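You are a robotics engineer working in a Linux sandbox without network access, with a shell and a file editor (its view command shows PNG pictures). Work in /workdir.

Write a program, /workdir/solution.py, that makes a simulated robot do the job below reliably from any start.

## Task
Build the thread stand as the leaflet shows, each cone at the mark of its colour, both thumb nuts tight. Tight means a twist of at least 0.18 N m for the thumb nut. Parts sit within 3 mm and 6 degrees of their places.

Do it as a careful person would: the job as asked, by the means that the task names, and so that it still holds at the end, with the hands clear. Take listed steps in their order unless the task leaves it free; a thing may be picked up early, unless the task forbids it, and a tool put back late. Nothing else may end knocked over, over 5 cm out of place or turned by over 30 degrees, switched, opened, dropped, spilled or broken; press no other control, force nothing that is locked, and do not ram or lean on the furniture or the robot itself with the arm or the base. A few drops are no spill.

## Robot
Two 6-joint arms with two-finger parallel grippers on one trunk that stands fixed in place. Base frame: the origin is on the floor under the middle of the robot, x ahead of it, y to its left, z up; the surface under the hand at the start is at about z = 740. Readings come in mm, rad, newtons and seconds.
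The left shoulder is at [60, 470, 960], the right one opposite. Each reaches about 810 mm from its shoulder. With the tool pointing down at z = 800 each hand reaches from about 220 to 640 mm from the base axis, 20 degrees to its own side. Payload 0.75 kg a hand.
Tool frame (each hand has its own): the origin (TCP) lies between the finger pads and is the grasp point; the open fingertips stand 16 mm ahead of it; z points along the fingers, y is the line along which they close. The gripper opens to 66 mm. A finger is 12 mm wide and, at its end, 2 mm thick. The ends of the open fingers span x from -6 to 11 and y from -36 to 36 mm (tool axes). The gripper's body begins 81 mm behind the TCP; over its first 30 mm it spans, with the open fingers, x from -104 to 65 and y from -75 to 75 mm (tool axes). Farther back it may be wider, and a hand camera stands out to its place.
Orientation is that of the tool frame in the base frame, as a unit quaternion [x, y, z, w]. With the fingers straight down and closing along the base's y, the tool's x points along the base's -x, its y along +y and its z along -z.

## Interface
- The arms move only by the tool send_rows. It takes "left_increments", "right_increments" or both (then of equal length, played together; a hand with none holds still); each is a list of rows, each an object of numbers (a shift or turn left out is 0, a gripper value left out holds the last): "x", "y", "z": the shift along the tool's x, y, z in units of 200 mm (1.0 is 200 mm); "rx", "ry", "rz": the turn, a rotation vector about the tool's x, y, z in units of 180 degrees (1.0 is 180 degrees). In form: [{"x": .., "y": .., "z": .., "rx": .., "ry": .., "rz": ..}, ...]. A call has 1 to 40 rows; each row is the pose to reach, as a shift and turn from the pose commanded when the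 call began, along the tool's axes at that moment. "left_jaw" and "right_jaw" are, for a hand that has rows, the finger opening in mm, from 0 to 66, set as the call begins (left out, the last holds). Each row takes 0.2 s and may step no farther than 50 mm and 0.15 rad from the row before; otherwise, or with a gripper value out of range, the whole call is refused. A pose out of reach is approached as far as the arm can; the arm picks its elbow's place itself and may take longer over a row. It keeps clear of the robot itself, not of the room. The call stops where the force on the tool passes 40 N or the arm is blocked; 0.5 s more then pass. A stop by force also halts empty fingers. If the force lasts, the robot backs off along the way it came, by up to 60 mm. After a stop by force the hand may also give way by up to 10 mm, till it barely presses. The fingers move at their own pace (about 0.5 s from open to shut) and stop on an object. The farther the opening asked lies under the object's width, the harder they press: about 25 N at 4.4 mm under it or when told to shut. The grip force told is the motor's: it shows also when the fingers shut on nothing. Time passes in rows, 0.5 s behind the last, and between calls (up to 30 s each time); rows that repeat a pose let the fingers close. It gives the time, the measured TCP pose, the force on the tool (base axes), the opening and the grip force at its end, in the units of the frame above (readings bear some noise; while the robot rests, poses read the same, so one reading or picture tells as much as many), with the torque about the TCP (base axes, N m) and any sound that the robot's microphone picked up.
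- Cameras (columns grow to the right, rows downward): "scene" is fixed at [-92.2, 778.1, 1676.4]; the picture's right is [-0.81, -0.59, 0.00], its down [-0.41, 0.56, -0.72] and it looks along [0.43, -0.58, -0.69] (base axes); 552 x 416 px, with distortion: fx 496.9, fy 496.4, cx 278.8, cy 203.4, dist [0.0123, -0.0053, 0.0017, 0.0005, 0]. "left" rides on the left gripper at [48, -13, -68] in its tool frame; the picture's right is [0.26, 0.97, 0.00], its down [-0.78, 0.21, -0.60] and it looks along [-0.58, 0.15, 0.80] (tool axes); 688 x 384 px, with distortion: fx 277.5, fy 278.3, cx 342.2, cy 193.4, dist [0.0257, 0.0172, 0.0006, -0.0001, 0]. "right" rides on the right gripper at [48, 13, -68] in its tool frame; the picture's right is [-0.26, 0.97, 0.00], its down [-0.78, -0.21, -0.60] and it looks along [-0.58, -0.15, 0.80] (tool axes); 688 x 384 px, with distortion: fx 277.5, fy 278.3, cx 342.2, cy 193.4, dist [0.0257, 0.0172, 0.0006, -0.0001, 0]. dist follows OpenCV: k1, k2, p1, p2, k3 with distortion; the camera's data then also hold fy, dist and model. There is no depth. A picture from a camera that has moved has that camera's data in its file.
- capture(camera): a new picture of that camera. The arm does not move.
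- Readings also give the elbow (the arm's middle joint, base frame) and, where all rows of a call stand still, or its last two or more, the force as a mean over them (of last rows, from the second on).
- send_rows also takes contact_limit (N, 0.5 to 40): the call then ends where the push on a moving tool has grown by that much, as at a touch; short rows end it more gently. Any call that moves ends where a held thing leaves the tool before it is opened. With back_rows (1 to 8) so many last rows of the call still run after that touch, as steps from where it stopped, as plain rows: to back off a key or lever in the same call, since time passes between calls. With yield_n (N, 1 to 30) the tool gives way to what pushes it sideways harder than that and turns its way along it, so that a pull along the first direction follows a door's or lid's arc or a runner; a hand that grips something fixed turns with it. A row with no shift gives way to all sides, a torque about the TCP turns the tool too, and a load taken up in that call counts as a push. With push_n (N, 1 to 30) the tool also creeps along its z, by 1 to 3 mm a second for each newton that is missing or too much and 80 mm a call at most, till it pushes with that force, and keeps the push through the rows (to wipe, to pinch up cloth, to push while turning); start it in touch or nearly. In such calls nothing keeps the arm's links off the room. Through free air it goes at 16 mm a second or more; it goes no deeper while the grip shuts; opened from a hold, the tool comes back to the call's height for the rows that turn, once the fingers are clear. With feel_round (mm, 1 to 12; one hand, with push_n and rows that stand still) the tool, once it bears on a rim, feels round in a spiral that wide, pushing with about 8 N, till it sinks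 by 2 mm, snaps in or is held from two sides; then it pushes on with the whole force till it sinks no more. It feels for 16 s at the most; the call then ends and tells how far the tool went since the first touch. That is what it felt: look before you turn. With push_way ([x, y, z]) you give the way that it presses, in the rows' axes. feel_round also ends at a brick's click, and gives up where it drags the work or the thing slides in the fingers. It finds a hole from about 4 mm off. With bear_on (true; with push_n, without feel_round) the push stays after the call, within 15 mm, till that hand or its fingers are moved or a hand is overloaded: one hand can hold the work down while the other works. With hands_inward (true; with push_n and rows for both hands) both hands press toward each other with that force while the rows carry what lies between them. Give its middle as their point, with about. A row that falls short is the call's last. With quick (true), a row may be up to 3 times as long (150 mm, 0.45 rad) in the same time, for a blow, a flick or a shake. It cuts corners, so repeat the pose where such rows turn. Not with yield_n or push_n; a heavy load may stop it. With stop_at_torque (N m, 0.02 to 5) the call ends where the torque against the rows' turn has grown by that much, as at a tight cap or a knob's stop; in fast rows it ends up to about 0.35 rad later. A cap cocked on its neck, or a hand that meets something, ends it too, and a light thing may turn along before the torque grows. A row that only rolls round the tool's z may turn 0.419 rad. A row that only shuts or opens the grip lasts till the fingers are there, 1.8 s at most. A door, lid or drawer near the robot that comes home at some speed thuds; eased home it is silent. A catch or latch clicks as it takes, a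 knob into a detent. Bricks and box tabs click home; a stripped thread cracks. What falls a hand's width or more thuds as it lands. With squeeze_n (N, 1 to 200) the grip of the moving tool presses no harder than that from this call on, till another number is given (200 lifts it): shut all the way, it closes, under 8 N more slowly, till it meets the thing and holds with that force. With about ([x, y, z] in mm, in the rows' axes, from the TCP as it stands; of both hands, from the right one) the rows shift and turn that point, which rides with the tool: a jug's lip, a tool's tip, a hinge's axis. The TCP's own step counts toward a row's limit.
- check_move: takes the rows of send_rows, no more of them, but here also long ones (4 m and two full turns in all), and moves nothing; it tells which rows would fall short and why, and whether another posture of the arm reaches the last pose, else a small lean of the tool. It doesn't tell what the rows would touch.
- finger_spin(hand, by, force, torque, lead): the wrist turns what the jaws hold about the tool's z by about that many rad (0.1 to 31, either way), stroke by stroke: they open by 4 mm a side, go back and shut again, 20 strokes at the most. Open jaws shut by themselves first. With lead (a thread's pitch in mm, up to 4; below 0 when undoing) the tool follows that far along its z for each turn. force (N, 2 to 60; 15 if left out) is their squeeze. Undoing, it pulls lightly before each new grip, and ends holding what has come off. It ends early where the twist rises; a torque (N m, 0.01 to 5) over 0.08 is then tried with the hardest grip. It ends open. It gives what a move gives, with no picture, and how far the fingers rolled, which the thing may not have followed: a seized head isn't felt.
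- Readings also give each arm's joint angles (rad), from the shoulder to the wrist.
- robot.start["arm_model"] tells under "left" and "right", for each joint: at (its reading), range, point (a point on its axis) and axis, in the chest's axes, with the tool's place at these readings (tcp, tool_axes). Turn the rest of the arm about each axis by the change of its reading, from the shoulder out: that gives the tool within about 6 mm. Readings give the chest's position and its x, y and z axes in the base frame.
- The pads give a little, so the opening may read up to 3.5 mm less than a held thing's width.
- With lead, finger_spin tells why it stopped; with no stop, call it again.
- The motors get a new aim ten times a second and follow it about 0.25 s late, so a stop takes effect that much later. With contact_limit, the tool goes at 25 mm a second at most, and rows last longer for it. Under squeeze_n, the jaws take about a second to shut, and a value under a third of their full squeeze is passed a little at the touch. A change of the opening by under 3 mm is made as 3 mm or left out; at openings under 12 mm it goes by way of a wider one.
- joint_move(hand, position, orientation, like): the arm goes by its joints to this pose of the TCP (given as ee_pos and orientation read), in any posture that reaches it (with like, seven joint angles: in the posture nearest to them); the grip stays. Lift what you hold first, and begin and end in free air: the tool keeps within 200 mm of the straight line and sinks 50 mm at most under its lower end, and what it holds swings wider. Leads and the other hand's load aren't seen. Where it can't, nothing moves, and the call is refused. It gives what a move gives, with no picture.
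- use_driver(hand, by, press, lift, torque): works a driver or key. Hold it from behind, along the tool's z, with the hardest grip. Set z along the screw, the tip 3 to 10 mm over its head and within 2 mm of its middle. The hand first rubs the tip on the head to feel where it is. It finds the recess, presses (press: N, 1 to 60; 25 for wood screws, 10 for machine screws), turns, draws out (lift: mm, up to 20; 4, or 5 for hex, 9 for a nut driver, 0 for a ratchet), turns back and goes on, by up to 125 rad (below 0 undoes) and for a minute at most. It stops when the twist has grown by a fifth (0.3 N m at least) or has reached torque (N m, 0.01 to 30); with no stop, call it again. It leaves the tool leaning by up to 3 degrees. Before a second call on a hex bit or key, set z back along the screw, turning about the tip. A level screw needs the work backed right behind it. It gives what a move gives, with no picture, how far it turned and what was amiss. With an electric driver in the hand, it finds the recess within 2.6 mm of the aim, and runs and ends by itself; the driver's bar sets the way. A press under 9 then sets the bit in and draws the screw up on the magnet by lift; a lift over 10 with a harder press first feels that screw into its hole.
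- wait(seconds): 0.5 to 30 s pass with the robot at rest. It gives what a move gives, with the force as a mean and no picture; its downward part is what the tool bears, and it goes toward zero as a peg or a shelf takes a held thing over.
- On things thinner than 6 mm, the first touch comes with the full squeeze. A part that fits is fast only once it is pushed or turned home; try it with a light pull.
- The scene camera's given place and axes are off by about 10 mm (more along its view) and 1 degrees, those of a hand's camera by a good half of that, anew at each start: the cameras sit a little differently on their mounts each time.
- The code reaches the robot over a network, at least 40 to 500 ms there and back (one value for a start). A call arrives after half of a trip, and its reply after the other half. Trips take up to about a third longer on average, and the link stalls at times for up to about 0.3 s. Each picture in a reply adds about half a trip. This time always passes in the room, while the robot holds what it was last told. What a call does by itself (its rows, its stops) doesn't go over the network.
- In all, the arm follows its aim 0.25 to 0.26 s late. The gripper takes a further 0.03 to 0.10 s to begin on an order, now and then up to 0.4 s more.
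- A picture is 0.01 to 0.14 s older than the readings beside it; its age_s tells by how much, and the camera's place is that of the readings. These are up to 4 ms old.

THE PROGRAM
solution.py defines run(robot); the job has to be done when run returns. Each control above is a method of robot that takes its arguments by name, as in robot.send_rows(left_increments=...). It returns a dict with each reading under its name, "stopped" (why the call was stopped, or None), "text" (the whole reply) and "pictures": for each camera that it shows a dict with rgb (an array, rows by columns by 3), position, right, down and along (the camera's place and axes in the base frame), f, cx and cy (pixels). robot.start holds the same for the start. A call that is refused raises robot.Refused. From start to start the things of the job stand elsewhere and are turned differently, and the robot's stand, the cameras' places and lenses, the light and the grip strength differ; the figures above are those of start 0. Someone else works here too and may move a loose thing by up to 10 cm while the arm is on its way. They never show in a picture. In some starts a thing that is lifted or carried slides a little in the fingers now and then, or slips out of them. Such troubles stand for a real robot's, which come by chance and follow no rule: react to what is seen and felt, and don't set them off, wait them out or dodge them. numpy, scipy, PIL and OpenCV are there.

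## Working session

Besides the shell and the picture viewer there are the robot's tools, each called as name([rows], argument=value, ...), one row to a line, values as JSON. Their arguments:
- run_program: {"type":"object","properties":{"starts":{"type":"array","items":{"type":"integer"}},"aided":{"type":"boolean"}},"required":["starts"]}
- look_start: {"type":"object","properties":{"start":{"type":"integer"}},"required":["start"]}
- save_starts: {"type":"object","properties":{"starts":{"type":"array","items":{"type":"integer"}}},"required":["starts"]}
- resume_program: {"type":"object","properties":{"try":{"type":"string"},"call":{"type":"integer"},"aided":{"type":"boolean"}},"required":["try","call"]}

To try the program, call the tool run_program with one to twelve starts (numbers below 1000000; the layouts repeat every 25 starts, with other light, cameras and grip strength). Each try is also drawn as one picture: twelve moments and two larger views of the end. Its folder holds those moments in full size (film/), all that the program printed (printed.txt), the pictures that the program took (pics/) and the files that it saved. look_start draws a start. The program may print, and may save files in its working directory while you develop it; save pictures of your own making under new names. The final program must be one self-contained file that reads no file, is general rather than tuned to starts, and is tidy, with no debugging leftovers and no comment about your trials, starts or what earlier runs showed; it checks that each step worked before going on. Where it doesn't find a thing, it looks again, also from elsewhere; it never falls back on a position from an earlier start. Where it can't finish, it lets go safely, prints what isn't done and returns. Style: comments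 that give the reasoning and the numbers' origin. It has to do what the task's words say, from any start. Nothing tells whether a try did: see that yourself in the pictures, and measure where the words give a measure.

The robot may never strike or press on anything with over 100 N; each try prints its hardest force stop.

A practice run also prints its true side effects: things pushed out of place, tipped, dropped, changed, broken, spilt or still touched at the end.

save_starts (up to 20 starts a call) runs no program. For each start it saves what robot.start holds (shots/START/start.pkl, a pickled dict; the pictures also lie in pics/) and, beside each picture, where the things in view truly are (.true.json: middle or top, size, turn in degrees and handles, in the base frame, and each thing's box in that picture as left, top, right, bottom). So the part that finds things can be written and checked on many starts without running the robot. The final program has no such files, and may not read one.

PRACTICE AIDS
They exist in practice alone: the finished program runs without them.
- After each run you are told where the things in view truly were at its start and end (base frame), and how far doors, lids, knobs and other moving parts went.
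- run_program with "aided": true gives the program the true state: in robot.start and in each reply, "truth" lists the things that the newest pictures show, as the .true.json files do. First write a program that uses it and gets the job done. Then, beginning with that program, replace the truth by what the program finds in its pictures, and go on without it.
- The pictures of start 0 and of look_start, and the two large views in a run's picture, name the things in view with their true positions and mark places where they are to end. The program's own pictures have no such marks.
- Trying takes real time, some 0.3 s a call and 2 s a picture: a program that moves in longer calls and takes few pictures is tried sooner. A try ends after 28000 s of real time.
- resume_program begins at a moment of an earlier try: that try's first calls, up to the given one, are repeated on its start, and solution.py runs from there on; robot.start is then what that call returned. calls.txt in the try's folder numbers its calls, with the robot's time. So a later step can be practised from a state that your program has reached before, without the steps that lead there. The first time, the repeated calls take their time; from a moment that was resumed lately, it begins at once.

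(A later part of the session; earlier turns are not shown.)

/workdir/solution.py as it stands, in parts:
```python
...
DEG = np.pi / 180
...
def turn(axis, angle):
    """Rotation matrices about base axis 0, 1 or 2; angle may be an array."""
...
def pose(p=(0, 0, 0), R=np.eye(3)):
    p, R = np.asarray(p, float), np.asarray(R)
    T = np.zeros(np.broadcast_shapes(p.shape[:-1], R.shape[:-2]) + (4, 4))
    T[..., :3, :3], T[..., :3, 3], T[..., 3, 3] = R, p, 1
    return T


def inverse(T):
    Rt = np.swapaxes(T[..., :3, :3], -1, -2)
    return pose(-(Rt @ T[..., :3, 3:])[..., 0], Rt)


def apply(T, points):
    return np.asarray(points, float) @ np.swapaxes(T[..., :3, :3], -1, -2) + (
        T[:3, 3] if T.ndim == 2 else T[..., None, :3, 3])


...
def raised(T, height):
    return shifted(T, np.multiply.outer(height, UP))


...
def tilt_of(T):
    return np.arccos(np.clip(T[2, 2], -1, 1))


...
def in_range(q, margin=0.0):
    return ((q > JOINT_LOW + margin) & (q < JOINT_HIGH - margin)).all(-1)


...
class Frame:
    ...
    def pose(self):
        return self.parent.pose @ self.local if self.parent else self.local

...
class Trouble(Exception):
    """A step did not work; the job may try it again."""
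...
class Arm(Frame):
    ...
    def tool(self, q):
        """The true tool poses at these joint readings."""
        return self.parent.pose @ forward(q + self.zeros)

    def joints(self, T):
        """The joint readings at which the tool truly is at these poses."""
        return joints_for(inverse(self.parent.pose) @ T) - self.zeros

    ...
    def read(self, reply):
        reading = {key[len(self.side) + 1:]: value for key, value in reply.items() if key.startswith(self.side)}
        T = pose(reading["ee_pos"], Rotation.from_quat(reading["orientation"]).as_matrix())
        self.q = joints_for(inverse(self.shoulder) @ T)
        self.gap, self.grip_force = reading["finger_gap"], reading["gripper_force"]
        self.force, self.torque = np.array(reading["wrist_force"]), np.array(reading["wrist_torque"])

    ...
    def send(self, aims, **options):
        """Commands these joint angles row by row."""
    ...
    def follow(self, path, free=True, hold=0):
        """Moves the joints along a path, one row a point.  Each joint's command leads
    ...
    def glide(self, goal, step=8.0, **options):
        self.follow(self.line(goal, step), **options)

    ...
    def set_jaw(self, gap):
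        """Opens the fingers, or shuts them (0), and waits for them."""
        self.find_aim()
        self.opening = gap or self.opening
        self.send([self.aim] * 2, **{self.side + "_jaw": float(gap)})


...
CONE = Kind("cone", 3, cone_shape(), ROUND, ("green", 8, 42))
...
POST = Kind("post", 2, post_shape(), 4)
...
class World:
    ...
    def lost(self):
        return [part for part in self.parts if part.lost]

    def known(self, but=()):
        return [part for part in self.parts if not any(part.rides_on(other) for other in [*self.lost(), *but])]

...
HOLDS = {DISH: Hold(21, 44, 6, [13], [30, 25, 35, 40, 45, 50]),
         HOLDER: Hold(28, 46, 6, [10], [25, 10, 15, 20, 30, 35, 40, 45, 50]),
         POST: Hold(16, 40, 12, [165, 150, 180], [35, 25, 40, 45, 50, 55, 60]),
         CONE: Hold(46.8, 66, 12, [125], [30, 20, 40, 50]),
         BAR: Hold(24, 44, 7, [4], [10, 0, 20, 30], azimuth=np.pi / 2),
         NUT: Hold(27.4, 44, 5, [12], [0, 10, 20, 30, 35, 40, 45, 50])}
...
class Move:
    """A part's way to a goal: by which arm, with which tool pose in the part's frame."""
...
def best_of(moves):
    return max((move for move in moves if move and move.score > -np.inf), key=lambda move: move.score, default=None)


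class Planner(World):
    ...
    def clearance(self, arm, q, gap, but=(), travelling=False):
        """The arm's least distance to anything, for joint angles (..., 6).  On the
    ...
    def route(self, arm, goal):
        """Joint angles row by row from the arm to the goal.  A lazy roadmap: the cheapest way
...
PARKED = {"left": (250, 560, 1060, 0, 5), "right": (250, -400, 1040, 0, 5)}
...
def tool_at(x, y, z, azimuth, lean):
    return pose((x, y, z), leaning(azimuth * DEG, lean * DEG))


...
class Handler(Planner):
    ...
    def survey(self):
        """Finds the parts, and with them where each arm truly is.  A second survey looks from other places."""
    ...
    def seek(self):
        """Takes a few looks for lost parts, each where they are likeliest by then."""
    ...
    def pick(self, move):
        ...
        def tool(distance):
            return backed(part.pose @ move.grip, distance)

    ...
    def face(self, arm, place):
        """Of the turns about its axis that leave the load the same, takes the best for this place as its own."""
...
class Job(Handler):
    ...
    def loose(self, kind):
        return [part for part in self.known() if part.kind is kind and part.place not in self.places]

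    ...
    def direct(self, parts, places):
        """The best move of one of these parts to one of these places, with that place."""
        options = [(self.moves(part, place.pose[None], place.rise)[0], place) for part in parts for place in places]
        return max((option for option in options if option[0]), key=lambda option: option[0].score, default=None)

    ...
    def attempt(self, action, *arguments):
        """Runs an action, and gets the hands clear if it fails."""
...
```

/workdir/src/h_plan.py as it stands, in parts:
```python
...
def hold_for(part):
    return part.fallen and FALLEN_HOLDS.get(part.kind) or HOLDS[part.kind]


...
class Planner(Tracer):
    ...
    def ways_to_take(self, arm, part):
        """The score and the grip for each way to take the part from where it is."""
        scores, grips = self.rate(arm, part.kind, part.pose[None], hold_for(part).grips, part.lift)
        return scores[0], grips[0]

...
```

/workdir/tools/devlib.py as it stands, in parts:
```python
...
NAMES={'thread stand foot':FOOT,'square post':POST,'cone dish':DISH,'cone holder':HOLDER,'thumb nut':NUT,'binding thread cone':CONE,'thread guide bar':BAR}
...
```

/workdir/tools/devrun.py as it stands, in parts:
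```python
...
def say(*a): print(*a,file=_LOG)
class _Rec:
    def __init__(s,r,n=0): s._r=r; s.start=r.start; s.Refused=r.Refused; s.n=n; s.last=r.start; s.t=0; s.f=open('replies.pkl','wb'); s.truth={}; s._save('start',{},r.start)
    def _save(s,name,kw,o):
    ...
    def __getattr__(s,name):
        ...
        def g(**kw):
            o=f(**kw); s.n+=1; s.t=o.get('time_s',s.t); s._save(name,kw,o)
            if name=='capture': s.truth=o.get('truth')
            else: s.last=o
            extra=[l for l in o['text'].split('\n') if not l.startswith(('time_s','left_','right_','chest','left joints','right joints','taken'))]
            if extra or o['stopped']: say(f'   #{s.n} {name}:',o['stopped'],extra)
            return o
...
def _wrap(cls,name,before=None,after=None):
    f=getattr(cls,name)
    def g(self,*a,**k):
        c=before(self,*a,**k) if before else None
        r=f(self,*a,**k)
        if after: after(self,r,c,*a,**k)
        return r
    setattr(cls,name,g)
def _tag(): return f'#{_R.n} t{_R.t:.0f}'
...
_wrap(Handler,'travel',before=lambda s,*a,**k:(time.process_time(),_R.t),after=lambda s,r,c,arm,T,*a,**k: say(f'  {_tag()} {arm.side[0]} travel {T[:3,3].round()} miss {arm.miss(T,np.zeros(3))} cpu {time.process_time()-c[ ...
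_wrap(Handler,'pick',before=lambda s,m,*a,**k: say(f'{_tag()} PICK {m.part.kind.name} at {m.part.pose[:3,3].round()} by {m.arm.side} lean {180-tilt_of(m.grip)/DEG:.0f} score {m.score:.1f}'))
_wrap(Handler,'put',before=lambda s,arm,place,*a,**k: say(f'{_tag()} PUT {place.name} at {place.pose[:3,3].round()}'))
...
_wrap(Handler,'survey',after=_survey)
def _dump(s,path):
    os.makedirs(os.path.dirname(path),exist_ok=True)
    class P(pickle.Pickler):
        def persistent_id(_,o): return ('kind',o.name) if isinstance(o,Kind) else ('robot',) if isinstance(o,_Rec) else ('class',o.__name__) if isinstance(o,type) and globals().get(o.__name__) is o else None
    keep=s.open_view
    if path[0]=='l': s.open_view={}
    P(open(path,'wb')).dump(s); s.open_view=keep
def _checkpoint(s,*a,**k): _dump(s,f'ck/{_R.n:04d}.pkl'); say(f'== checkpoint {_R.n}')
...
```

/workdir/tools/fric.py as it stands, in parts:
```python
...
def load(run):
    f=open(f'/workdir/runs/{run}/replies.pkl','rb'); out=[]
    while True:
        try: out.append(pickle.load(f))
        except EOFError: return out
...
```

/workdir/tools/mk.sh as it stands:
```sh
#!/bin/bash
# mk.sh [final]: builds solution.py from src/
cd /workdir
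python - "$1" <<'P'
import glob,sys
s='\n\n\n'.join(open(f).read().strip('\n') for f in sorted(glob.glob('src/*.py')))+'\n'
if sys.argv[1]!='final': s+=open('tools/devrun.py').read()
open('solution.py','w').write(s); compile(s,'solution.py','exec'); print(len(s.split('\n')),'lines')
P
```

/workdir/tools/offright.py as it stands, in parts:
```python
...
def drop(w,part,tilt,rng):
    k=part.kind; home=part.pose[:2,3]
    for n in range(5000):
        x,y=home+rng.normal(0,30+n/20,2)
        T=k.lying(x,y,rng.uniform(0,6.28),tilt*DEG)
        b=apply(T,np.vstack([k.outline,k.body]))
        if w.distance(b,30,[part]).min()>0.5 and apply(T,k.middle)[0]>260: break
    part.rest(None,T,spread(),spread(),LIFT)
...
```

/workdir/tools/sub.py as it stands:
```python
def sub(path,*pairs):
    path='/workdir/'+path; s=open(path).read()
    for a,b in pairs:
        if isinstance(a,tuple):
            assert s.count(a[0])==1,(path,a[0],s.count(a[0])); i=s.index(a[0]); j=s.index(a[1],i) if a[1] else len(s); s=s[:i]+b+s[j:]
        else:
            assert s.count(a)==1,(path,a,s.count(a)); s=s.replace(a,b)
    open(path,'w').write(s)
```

```bash
cd /workdir && cat > /tmp/e.py <<'E'
exec(open('/workdir/tools/sub.py').read())
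sub('tools/devrun.py',
("def _dump(s,path):","""def _near(p):
    c=[t for t in _R.seen if NAMES.get(t['name']) is p.kind]; m=apply(p.pose,p.kind.middle)
    t=min(c,key=lambda t:np.linalg.norm(t['centre']-m),default=None)
    return f"belief {m.round()} tilt {tilt_of(p.pose)/DEG:.0f} truth "+(f"{t['centre']} tilt {t['tilt']}" if t else '-')
_wrap(Tracer,'recover',after=lambda s,r,c,p,T: say(f'{_tag()} RECOVER {p.kind.name} {_near(p)}'))
_wrap(Tracer,'trace',before=lambda s:time.process_time(),after=lambda s,r,c: (r or s.lost()) and say(f'  {_tag()} trace cpu {time.process_time()-c:.1f} hints',[h.mean(0).round().tolist() for h in r[:3]]))
_wrap(Tracer,'bear_out',after=lambda s,r,c,k,T: r[0]>.3 and say(f'     bear {r[0]:.2f} {apply(r[1],k.middle).round()} tilt {tilt_of(r[1])/DEG:.0f}'))
_wrap(Job,'next_move',before=lambda s,p:time.process_time(),after=lambda s,r,c,p: r and say(f'  plan cpu {time.process_time()-c:.1f} {r[0].part.kind.name} {_near(r[0].part)} -> {r[1].name} {r[1].pose[:3,3].round()} tilt {tilt_of(r[1].pose)/DEG:.0f}'))
def _dump(s,path):"""),
("s.truth={}; s._save","s.truth={}; s.seen=[]; s._save"),
("if name=='capture': s.truth=o.get('truth')","""if name=='capture':
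                s.truth=o.get('truth') or []; s.seen=s.truth+[t for t in s.seen if all(u['name']!=t['name'] or np.linalg.norm(np.subtract(u['centre'],t['centre']))>25 for u in s.truth)][:25]"""),
("say(f'{_tag()} PICK {m.part.kind.name} at {m.part.pose[:3,3].round()} by {m.arm.side} lean {180-tilt_of(m.grip)/DEG:.0f}","say(f'{_tag()} PICK {m.part.kind.name} at {m.part.pose[:3,3].round()} by {m.arm.side} lean {180-tilt_of(m.part.pose@m.grip)/DEG:.0f}"))
E
python /tmp/e.py; cat > tools/exp3.py <<'E'
def _drop(job,kind,rng):
    places=[p for p in job.places if p.kind is kind]; parts=job.loose(kind); part=parts[rng.integers(len(parts))]
    found=job.direct([part],places)
    if found: move,place=found
    else:
        move=best_of(Move(s,a,part,g,None) for a in job.arms for s,g in zip(*(lambda s,g:(s-hold_for(part).costs,g))(*job.ways_to_take(a,part)))); place=None
        if not move: say('HARNESS no grip on',_near(part)); return
    job.goals=[]; job.pick(move); arm=move.arm; _DROPPED[:]=[part]
    if place: job.face(arm,place); goal=raised(place.pose@inverse(part.local),place.rise+22)
    else: goal=tool_at(*PARKED[arm.side])
    rows=job.route(arm,arm.joints(goal)); z=(arm.tool(rows)@part.local)[:,2,3]-740-rng.uniform(35,80)
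    k=min(int(np.argmax(z>0)) if (z>0).any() else 8,8)+rng.integers(1,3)
    arm.follow(rows[:k]); T=arm.pose@pose(R=turn(1,rng.normal(0,8*DEG))@turn(0,rng.normal(0,2*DEG)))
    if job.clearance(arm,arm.joints(T),arm.gap,travelling=True)>8 and in_range(arm.joints(T)): arm.glide(T)
    say(f'{_tag()} HARNESS drops {kind.name} from {part.pose[:3,3].round()} tilt {tilt_of(part.pose)/DEG:.0f}')
    arm.send([arm.aim]*2,**{arm.side+'_jaw':min(66.,arm.gap+14)})
    if kind in (POST,CONE): arm.held_gap=100.
    else: arm.set_jaw(0)
    raise Trouble('harness drop')
_DROPPED=[]
def _exp(robot):
    st=os.getcwd().split('start')[-1]; cfg=json.load(open('/workdir/drop.json')); t0=time.time()
    kinds=[{k.name.split()[-1][0]:k for k in HOLDS}[c] for c in cfg[st]]; rng=np.random.default_rng(int(st)+cfg.get('seed',0))
    job=Job(robot); job.nuts_out=True
    while not job.surveyed: job.attempt(lambda:(job.survey(),setattr(job,'surveyed',True)))
    for kind in itertools.cycle(kinds):
        if time.time()-t0>cfg['real']: break
        job.setbacks=0; _DROPPED.clear(); _checkpoint(job); job.attempt(_drop,job,kind,rng); t=_R.t; n=_R.n
        if not _DROPPED: continue
        def busy(): return job.lost() or any(p.fallen for p in job.known()) or any(a.load for a in job.arms)
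        for k in range(9):
            if not busy() or job.setbacks>4: break
            job.attempt(job.advance)
        line=f'HARNESS {kind.name} #{n} {"STUCK" if busy() else "ok"} after {k} actions {_R.t-t:.0f}s {_near(_DROPPED[0])}'; say(line); print(line[8:])
        if job.lost() or any(a.load for a in job.arms): break
        for p in job.known():
            if p.fallen: print('gives up'); return
_plain_run=_exp
_adv=Job.advance
def _advance(job):
    if job.lost() and not any(a.load for a in job.arms):
        _checkpoint(job); job.seek()
        if job.lost(): raise Trouble('not found')
    else: _adv(job)
Job.advance=_advance
E
echo '{"real":1200,"0":"c","1":"hn","2":"nh","3":"p","4":"bd","5":"dc"}' > drop.json; tools/mk.sh; cat tools/exp3.py >> solution.py; python -c "compile(open('solution.py').read(),'s','exec')"
```

```text
2484 lines
```

run_program(starts=[0,1,2,3,4,5], aided=true)

```text
start 0: the program ran to its end; ended at 503 s after 163 calls; force stops 0; side effects: creel cone0 is still touched; picture: runs/018_start0/film.png
truly, at the start (base frame, mm): thread stand foot middle [437.0, 80.0, 797.0], turned -89.0 degrees; square post middle [546.0, 249.0, 866.0], turned -96.0 degrees; square post middle [605.0, 242.0, 866.0], turned -96.0 degrees; cone dish middle [323.0, -228.0, 750.0], turned -86.0 degrees; cone holder middle [693.0, 345.0, 757.0], turned -140.0 degrees; binding thread cone middle [591.0, 359.0, 824.0], turned -97.0 degrees; cone dish middle [468.0, -210.0, 750.0], turned -80.0 degrees; cone holder middle [538.0, 19.0, 757.0], turned 100.0 degrees; binding thread cone middle [308.0, 452.0, 824.0], turned 95.0 degrees; cone dish middle [676.0, -267.0, 750.0], turned 31.0 degrees; cone holder middle [579.0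, 168.0, 757.0], turned 109.0 degrees; binding thread cone middle [457.0, 363.0, 824.0], turned 6.0 degrees; thread guide bar middle [310.0, 89.0, 758.0], turned -91.0 degrees; thumb nut middle [596.0, -50.0, 749.0], turned -114.0 degrees; thumb nut middle [530.0, -49.0, 749.0], turned 83.0 degrees; toothed pulley middle [320.0, 645.0, 750.0], turned -90.0 degrees
truly, at the end (base frame, mm): thread stand foot middle [437.0, 80.0, 797.0], turned -89.0 degrees; square post middle [546.0, 249.0, 866.0], turned -96.0 degrees; square post middle [605.0, 242.0, 866.0], turned -96.0 degrees; cone dish middle [323.0, -228.0, 750.0], turned -86.0 degrees; cone holder middle [693.0, 345.0, 757.0], turned -140.0 degrees; binding thread cone middle [207.0, 351.0, 815.0], turned -155.0 degrees; cone dish middle [468.0, -210.0, 750.0], turned -80.0 degrees; cone holder middle [538.0, 19.0, 757.0], turned 100.0 degrees; binding thread cone middle [308.0, 452.0, 824.0], turned 95.0 degrees; cone dish middle [676.0, -267.0, 750.0], turned 31.0 degrees; cone holder middle [579.0, 168.0, 757.0], turned 109.0 degrees; binding thread cone middle [432.0, 377.0, 824.0], turned -13.0 degrees; thread guide bar middle [310.0, 89.0, 758.0], turned -91.0 degrees; thumb nut middle [596.0, -50.0, 749.0], turned -114.0 degrees; thumb nut middle [530.0, -49.0, 749.0], turned 83.0 degrees; thread stand leaflet middle [742.0, 56.0, 873.0], turned -90.0 degrees
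Setback: harness drop
cone #36 ok after 3 actions 69s belief [290. 342. 827.] tilt 0 truth [284.0, 342.0, 824.0] tilt 0
Setback: the cone has been moved
Setback: harness drop
Setback: not found
Setback: not found
Setback: not found
Setback: not found
cone #81 STUCK after 4 actions 326s belief [283. 319. 909.] tilt 8 truth [284.0, 344.0, 846.0] tilt 0
calls 163 sim 503 real 962 cpu 160

start 1: the program ran to its end; ended at 770 s after 357 calls; force stops 0; side effects: none; picture: runs/018_start1/film.png
truly, at the start (base frame, mm): thread stand foot middle [448.0, 104.0, 797.0], turned -91.0 degrees; square post middle [550.0, 303.0, 866.0], turned -90.0 degrees; square post middle [610.0, 303.0, 866.0], turned -90.0 degrees; cone dish middle [312.0, -195.0, 750.0], turned 51.0 degrees; cone holder middle [559.0, 103.0, 757.0], turned -8.0 degrees; binding thread cone middle [604.0, 399.0, 824.0], turned -84.0 degrees; cone dish middle [497.0, -173.0, 750.0], turned -88.0 degrees; cone holder middle [587.0, 180.0, 757.0], turned -175.0 degrees; binding thread cone middle [313.0, 411.0, 824.0], turned 136.0 degrees; cone dish middle [690.0, -244.0, 750.0], turned 95.0 degrees; cone holder middle [610.0, 98.0, 757.0], turned 67.0 degrees; binding thread cone middle [453.0, 406.0, 824.0], turned 3.0 degrees; thread guide bar middle [316.0, 116.0, 758.0], turned -78.0 degrees; thumb nut middle [549.0, -10.0, 749.0], turned -81.0 degrees; thumb nut middle [588.0, -212.0, 749.0], turned 104.0 degrees; chain divider middle [430.0, -340.0, 755.0], turned -88.0 degrees
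truly, at the end (base frame, mm): thread stand foot middle [448.0, 104.0, 797.0], turned -91.0 degrees; square post middle [550.0, 303.0, 866.0], turned -90.0 degrees; square post middle [610.0, 303.0, 866.0], turned -90.0 degrees; cone dish middle [312.0, -195.0, 750.0], turned 51.0 degrees; cone holder middle [559.0, 104.0, 757.0], turned -8.0 degrees; binding thread cone middle [604.0, 399.0, 824.0], turned -84.0 degrees; cone dish middle [497.0, -173.0, 750.0], turned -88.0 degrees; cone holder middle [328.0, -93.0, 757.0], turned -103.0 degrees; binding thread cone middle [313.0, 411.0, 824.0], turned 136.0 degrees; cone dish middle [690.0, -244.0, 750.0], turned 95.0 degrees; cone holder middle [578.0, 70.0, 757.0], turned 78.0 degrees; binding thread cone middle [453.0, 406.0, 824.0], turned 3.0 degrees; thread guide bar middle [316.0, 116.0, 758.0], turned -78.0 degrees; thumb nut middle [278.0, -33.0, 749.0], turned 158.0 degrees; thumb nut middle [424.0, -133.0, 749.0], turned 21.0 degrees; post holder middle [580.0, 303.0, 756.0], turned 0.0 degrees
Setback: harness drop
holder #36 ok after 5 actions 116s belief [ 332. -120.  757.] tilt 0 truth [339.0, -121.0, 757.0] tilt 0
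Setback: harness drop
thumb nut #99 ok after 5 actions 103s belief [ 584. -242.  749.] tilt 0 truth [592.0, -242.0, 749.0] tilt 0
Setback: harness drop
holder #164 ok after 1 actions 27s belief [321. -92. 757.] tilt 0 truth [328.0, -93.0, 757.0] tilt 0
Setback: harness drop
thumb nut #189 ok after 5 actions 116s belief [271. -32. 749.] tilt 0 truth [278.0, -33.0, 749.0] tilt 0
Setback: harness drop
holder #259 ok after 1 actions 18s belief [610. 100. 757.] tilt 0 truth [616.0, 99.0, 757.0] tilt 0
Setback: harness drop
thumb nut #282 ok after 5 actions 105s belief [ 416. -131.  749.] tilt 0 truth [424.0, -133.0, 749.0] tilt 0
Setback: harness drop
holder #349 ok after 1 actions 19s belief [570.  71. 757.] tilt 0 truth [578.0, 70.0, 757.0] tilt 0
calls 357 sim 770 real 1251 cpu 169

start 2: the program ran to its end; ended at 782 s after 335 calls; force stops 0; side effects: none; picture: runs/018_start2/film.png
truly, at the start (base frame, mm): thread stand foot middle [435.0, 118.0, 797.0], turned -88.0 degrees; square post middle [550.0, 303.0, 866.0], turned -90.0 degrees; square post middle [610.0, 303.0, 866.0], turned -90.0 degrees; cone dish middle [300.0, -193.0, 750.0], turned 140.0 degrees; cone holder middle [550.0, 183.0, 757.0], turned 167.0 degrees; binding thread cone middle [654.0, 403.0, 824.0], turned 17.0 degrees; cone dish middle [484.0, -193.0, 750.0], turned 95.0 degrees; cone holder middle [610.0, 148.0, 757.0], turned 177.0 degrees; binding thread cone middle [315.0, 416.0, 824.0], turned 66.0 degrees; cone dish middle [699.0, -199.0, 750.0], turned -127.0 degrees; cone holder middle [538.0, 2.0, 757.0], turned 35.0 degrees; binding thread cone middle [485.0, 419.0, 824.0], turned 17.0 degrees; thread guide bar middle [305.0, 117.0, 758.0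], turned -93.0 degrees; thumb nut middle [569.0, 80.0, 749.0], turned 41.0 degrees; thumb nut middle [562.0, -56.0, 749.0], turned -143.0 degrees; chain divider middle [370.0, -340.0, 755.0], turned -85.0 degrees
truly, at the end (base frame, mm): thread stand foot middle [435.0, 118.0, 797.0], turned -88.0 degrees; square post middle [550.0, 303.0, 866.0], turned -90.0 degrees; square post middle [610.0, 303.0, 866.0], turned -90.0 degrees; cone dish middle [300.0, -193.0, 750.0], turned 140.0 degrees; cone holder middle [537.0, 111.0, 757.0], turned 151.0 degrees; binding thread cone middle [654.0, 403.0, 824.0], turned 17.0 degrees; cone dish middle [484.0, -193.0, 750.0], turned 95.0 degrees; cone holder middle [533.0, -107.0, 757.0], turned -119.0 degrees; cone dish middle [702.0, -197.0, 750.0], turned -127.0 degrees; cone holder middle [538.0, 2.0, 757.0], turned 35.0 degrees; binding thread cone middle [485.0, 419.0, 824.0], turned 17.0 degrees; thread guide bar middle [305.0, 117.0, 758.0], turned -93.0 degrees; thumb nut middle [382.0, -211.0, 749.0], turned -66.0 degrees; thumb nut middle [562.0, -56.0, 749.0], turned -143.0 degrees; chain divider middle [430.0, -340.0, 755.0], turned -88.0 degrees; chain divider middle [370.0, -340.0, 755.0], turned -85.0 degrees
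Setback: harness drop
thumb nut #39 ok after 5 actions 118s belief [ 635. -245.  749.] tilt 0 truth [634.0, -242.0, 749.0] tilt 0
Setback: harness drop
holder #108 ok after 1 actions 17s belief [541. 110. 757.] tilt 0 truth [540.0, 112.0, 757.0] tilt 0
Setback: harness drop
Setback: the thumb nut has been moved
thumb nut #133 ok after 7 actions 139s belief [ 627. -187.  749.] tilt 0 truth [626.0, -184.0, 749.0] tilt 0
Setback: harness drop
holder #207 ok after 5 actions 113s belief [ 558. -138.  757.] tilt 0 truth [559.0, -134.0, 757.0] tilt 0
Setback: harness drop
thumb nut #270 ok after 6 actions 190s belief [ 382. -213.  749.] tilt 0 truth [382.0, -211.0, 749.0] tilt 0
calls 335 sim 782 real 1293 cpu 225

start 3: the program ran to its end; ended at 265 s after 139 calls; force stops 0; side effects: none; picture: runs/018_start3/film.png
truly, at the start (base frame, mm): thread stand foot middle [426.0, 158.0, 797.0], turned -91.0 degrees; square post middle [549.0, 356.0, 866.0], turned -86.0 degrees; square post middle [609.0, 360.0, 866.0], turned -86.0 degrees; cone dish middle [319.0, -122.0, 750.0], turned -2.0 degrees; cone holder middle [555.0, 284.0, 757.0], turned -61.0 degrees; binding thread cone middle [616.0, 466.0, 824.0], turned -58.0 degrees; cone dish middle [485.0, -137.0, 750.0], turned -88.0 degrees; cone holder middle [562.0, 200.0, 757.0], turned -84.0 degrees; binding thread cone middle [290.0, 504.0, 824.0], turned 36.0 degrees; cone dish middle [647.0, -124.0, 750.0], turned -90.0 degrees; cone holder middle [571.0, 141.0, 757.0], turned 91.0 degrees; binding thread cone middle [477.0, 460.0, 824.0], turned -1.0 degrees; thread guide bar middle [302.0, 191.0, 758.0], turned -95.0 degrees; thumb nut middle [565.0, 48.0, 749.0], turned 66.0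 degrees; thumb nut middle [560.0, -40.0, 749.0], turned 76.0 degrees; chain divider middle [370.0, -290.0, 755.0], turned -85.0 degrees
truly, at the end (base frame, mm): thread stand foot middle [426.0, 158.0, 797.0], turned -91.0 degrees; square post middle [549.0, 356.0, 866.0], turned -86.0 degrees; square post middle [618.0, 239.0, 763.0], turned 94.0 degrees; cone dish middle [428.0, 268.0, 766.0], turned -168.0 degrees; cone holder middle [555.0, 284.0, 757.0], turned -61.0 degrees; binding thread cone middle [616.0, 466.0, 824.0], turned -58.0 degrees; cone dish middle [400.0, -124.0, 750.0], turned -153.0 degrees; cone holder middle [562.0, 200.0, 757.0], turned -84.0 degrees; binding thread cone middle [290.0, 504.0, 824.0], turned 36.0 degrees; cone dish middle [424.0, 49.0, 766.0], turned -59.0 degrees; cone holder middle [571.0, 141.0, 757.0], turned 91.0 degrees; binding thread cone middle [477.0, 460.0, 824.0], turned -1.0 degrees; thread guide bar middle [302.0, 191.0, 758.0], turned -95.0 degrees; thumb nut middle [565.0, 48.0, 749.0], turned 66.0 degrees; thumb nut middle [560.0, -40.0, 749.0], turned 76.0 degrees; chain divider middle [430.0, -290.0, 755.0], turned -88.0 degrees
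Setback: harness drop
post #37 STUCK after 8 actions 188s belief [620. 235. 763.] tilt 99 truth [618.0, 239.0, 763.0] tilt 99
gives up
calls 139 sim 264 real 489 cpu 48

start 4: the program ran to its end; ended at 826 s after 231 calls; force stops 0; side effects: none; picture: runs/018_start4/film.png
truly, at the start (base frame, mm): thread stand foot middle [426.0, 68.0, 797.0], turned -91.0 degrees; square post middle [527.0, 237.0, 866.0], turned -92.0 degrees; square post middle [587.0, 236.0, 866.0], turned -92.0 degrees; cone dish middle [325.0, -241.0, 750.0], turned 1.0 degrees; cone holder middle [555.0, 329.0, 757.0], turned 66.0 degrees; binding thread cone middle [665.0, 356.0, 824.0], turned 129.0 degrees; cone dish middle [478.0, -241.0, 750.0], turned 135.0 degrees; cone holder middle [555.0, 93.0, 757.0], turned -48.0 degrees; binding thread cone middle [296.0, 429.0, 824.0], turned 46.0 degrees; cone dish middle [651.0, -236.0, 750.0], turned 10.0 degrees; cone holder middle [590.0, -6.0, 757.0], turned -89.0 degrees; binding thread cone middle [429.0, 370.0, 824.0], turned 6.0 degrees; thread guide bar middle [294.0, 48.0, 758.0], turned -91.0 degrees; thumb nut middle [529.0, -71.0, 749.0], turned 161.0 degrees; thumb nut middle [578.0, -122.0, 749.0], turned 9.0 degrees; toothed pulley middle [320.0, 645.0, 750.0], turned -90.0 degrees
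truly, at the end (base frame, mm): thread stand foot middle [426.0, 68.0, 797.0], turned -91.0 degrees; square post middle [527.0, 237.0, 866.0], turned -92.0 degrees; square post middle [587.0, 236.0, 866.0], turned -92.0 degrees; cone dish middle [325.0, -241.0, 750.0], turned 1.0 degrees; cone holder middle [555.0, 329.0, 757.0], turned 66.0 degrees; binding thread cone middle [665.0, 356.0, 824.0], turned 129.0 degrees; cone dish middle [513.0, -238.0, 750.0], turned 121.0 degrees; cone holder middle [555.0, 93.0, 757.0], turned -48.0 degrees; binding thread cone middle [296.0, 429.0, 824.0], turned 46.0 degrees; cone dish middle [666.0, -249.0, 750.0], turned 8.0 degrees; cone holder middle [590.0, -6.0, 757.0], turned -89.0 degrees; binding thread cone middle [429.0, 370.0, 824.0], turned 6.0 degrees; thread guide bar middle [368.0, 27.0, 760.0], turned -91.0 degrees; thumb nut middle [529.0, -71.0, 749.0], turned 161.0 degrees; thumb nut middle [578.0, -122.0, 749.0], turned 9.0 degrees; chain divider middle [370.0, -390.0, 755.0], turned -85.0 degrees
Setback: harness drop
bar #38 ok after 1 actions 23s belief [327.  46. 744.] tilt 0 truth [329.0, 38.0, 744.0] tilt 180
Setback: harness drop
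dish #65 ok after 1 actions 18s belief [ 675. -228.  750.] tilt 0 truth [666.0, -249.0, 750.0] tilt 0
Setback: harness drop
bar #90 ok after 1 actions 16s belief [368.  40. 760.] tilt 0 truth [370.0, 30.0, 760.0] tilt 180
Setback: harness drop
dish #114 ok after 1 actions 18s belief [ 522. -222.  750.] tilt 0 truth [513.0, -238.0, 750.0] tilt 0
Setback: harness drop
Setback: not found
Setback: not found
Setback: not found
Setback: not found
bar #137 STUCK after 4 actions 517s belief [368.  40. 823.] tilt 9 truth [368.0, 27.0, 760.0] tilt 180
calls 231 sim 826 real 1314 cpu 304

start 5: the program ran to its end; ended at 347 s after 149 calls; force stops 0; side effects: none; picture: runs/018_start5/film.png
truly, at the start (base frame, mm): thread stand foot middle [444.0, 115.0, 797.0], turned -87.0 degrees; square post middle [550.0, 303.0, 866.0], turned -90.0 degrees; square post middle [610.0, 303.0, 866.0], turned -90.0 degrees; cone dish middle [324.0, -191.0, 750.0], turned -91.0 degrees; cone holder middle [574.0, 250.0, 757.0], turned -87.0 degrees; binding thread cone middle [687.0, 415.0, 824.0], turned -15.0 degrees; cone dish middle [469.0, -165.0, 750.0], turned -92.0 degrees; cone holder middle [548.0, 113.0, 757.0], turned 85.0 degrees; binding thread cone middle [307.0, 387.0, 824.0], turned -83.0 degrees; cone dish middle [616.0, -199.0, 750.0], turned -77.0 degrees; cone holder middle [607.0, 134.0, 757.0], turned -69.0 degrees; binding thread cone middle [447.0, 416.0, 824.0], turned 101.0 degrees; thread guide bar middle [323.0, 116.0, 758.0], turned -91.0 degrees; thumb nut middle [552.0, 38.0, 749.0], turned -98.0 degrees; thumb nut middle [607.0, 35.0, 749.0], turned 29.0 degrees; toothed pulley middle [320.0, 695.0, 750.0], turned -90.0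 degrees
truly, at the end (base frame, mm): thread stand foot middle [443.0, 115.0, 797.0], turned -87.0 degrees; square post middle [550.0, 303.0, 866.0], turned -90.0 degrees; square post middle [610.0, 303.0, 866.0], turned -90.0 degrees; cone dish middle [443.0, 114.0, 766.0], turned 61.0 degrees; cone holder middle [574.0, 250.0, 757.0], turned -87.0 degrees; binding thread cone middle [743.0, 494.0, 774.0], turned -46.0 degrees; cone dish middle [369.0, -147.0, 750.0], turned 163.0 degrees; cone holder middle [548.0, 113.0, 757.0], turned 85.0 degrees; binding thread cone middle [307.0, 387.0, 824.0], turned -83.0 degrees; cone dish middle [450.0, 5.0, 766.0], turned -44.0 degrees; cone holder middle [607.0, 134.0, 757.0], turned -69.0 degrees; binding thread cone middle [447.0, 416.0, 824.0], turned 101.0 degrees; thread guide bar middle [323.0, 116.0, 758.0], turned -91.0 degrees; thumb nut middle [552.0, 38.0, 749.0], turned -98.0 degrees; thumb nut middle [607.0, 35.0, 749.0], turned 29.0 degrees; chain divider middle [370.0, -340.0, 755.0], turned -85.0 degrees
Setback: harness drop
dish #38 ok after 1 actions 20s belief [ 512. -129.  759.] tilt 11 truth [510.0, -126.0, 759.0] tilt 10
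Setback: harness drop
cone #63 STUCK after 8 actions 202s belief [748. 493. 773.] tilt 96 truth [743.0, 494.0, 774.0] tilt 96
gives up
calls 149 sim 346 real 615 cpu 79
```

```bash
cd /workdir && ls runs/018_start0 runs/018_start0/film | head -40; cat tools/mont.py; for s in 0 3 4 5; do grep -h "HARNESS" runs/018_start$s/log.txt; done
```

```text
runs/018_start0:
calls.txt
ck
film
film.png
lk
log.txt
ov
pics
printed.txt
replies.pkl
solution.py

runs/018_start0/film:
00_0s.png
01_23s.png
02_58s.png
03_81s.png
04_110s.png
05_142s.png
06_173s.png
07_235s.png
08_289s.png
09_351s.png
10_450s.png
11_503s.png
import sys, cv2, numpy as np
def mont(imgs, cols, scale=1.0, labels=None):
    h=max(i.shape[0] for i in imgs); w=max(i.shape[1] for i in imgs)
    rows=(len(imgs)+cols-1)//cols
    out=np.zeros((rows*h,cols*w,3),np.uint8)
    for k,i in enumerate(imgs):
        r,c=divmod(k,cols); out[r*h:r*h+i.shape[0],c*w:c*w+i.shape[1]]=i
    if scale!=1: out=cv2.resize(out,None,fx=scale,fy=scale,interpolation=cv2.INTER_CUBIC if scale>1 else cv2.INTER_AREA)
    if labels:
        for k,l in enumerate(labels):
            r,c=divmod(k,cols); cv2.putText(out,str(l),(int(c*w*scale)+4,int(r*h*scale)+16),0,0.5,(0,0,0),3);cv2.putText(out,str(l),(int(c*w*scale)+4,int(r*h*scale)+16),0,0.5,(0,255,255),1)
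    return out
if __name__=='__main__':
    out=sys.argv[1]; cols=int(sys.argv[2]); sc=float(sys.argv[3])
    fs=sys.argv[4:]
    cv2.imwrite(out,mont([cv2.imread(f) for f in fs],cols,sc,[f.split('/')[-1][:-4] for f in fs]))
#34 t75 HARNESS drops cone from [573. 351. 821.] tilt 6
HARNESS cone #36 ok after 3 actions 69s belief [290. 342. 827.] tilt 0 truth [284.0, 342.0, 824.0] tilt 0
#79 t174 HARNESS drops cone from [274. 329. 822.] tilt 8
HARNESS cone #81 STUCK after 4 actions 326s belief [283. 319. 909.] tilt 8 truth [284.0, 344.0, 846.0] tilt 0
#35 t74 HARNESS drops post from [606. 362. 784.] tilt 4
HARNESS post #37 STUCK after 8 actions 188s belief [620. 235. 763.] tilt 99 truth [618.0, 239.0, 763.0] tilt 99
#35 t84 HARNESS drops bar from [355.  47. 866.] tilt 14
HARNESS bar #38 ok after 1 actions 23s belief [327.  46. 744.] tilt 0 truth [329.0, 38.0, 744.0] tilt 180
#62 t149 HARNESS drops dish from [ 676. -226.  810.] tilt 6
HARNESS dish #65 ok after 1 actions 18s belief [ 675. -228.  750.] tilt 0 truth [666.0, -249.0, 750.0] tilt 0
#87 t201 HARNESS drops bar from [369.  41. 827.] tilt 2
HARNESS bar #90 ok after 1 actions 16s belief [368.  40. 760.] tilt 0 truth [370.0, 30.0, 760.0] tilt 180
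#111 t254 HARNESS drops dish from [ 520. -221.  809.] tilt 19
HARNESS dish #114 ok after 1 actions 18s belief [ 522. -222.  750.] tilt 0 truth [513.0, -238.0, 750.0] tilt 0
#134 t305 HARNESS drops bar from [368.  40. 815.] tilt 8
HARNESS bar #137 STUCK after 4 actions 517s belief [368.  40. 823.] tilt 9 truth [368.0, 27.0, 760.0] tilt 180
#35 t79 HARNESS drops dish from [ 509. -124.  838.] tilt 3
HARNESS dish #38 ok after 1 actions 20s belief [ 512. -129.  759.] tilt 11 truth [510.0, -126.0, 759.0] tilt 10
#61 t142 HARNESS drops cone from [681. 408. 793.] tilt 2
HARNESS cone #63 STUCK after 8 actions 202s belief [748. 493. 773.] tilt 96 truth [743.0, 494.0, 774.0] tilt 96
```

```bash
cd /workdir && ls runs/018_start0/pics | head -3; ls runs/018_start4/ov | tail -45 | head -12 | tr '\n' ' '; python tools/mont.py v/a.png 2 0.8 runs/018_start0/film/11_*.png runs/018_start3/film/11_*.png runs/018_start4/film/11_*.png runs/018_start5/film/11_*.png; python -c "
import cv2;print(cv2.imread('/workdir/v/a.png').shape)"
```

```text
000_left.json
000_left.png
000_right.json
0117.jpg 0119.jpg 0121.jpg 0125.jpg 0127.jpg 0132.jpg 0140.jpg 0142.jpg 0145.jpg 0148.jpg 0150.jpg 0152.jpg (640, 1024, 3)
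```

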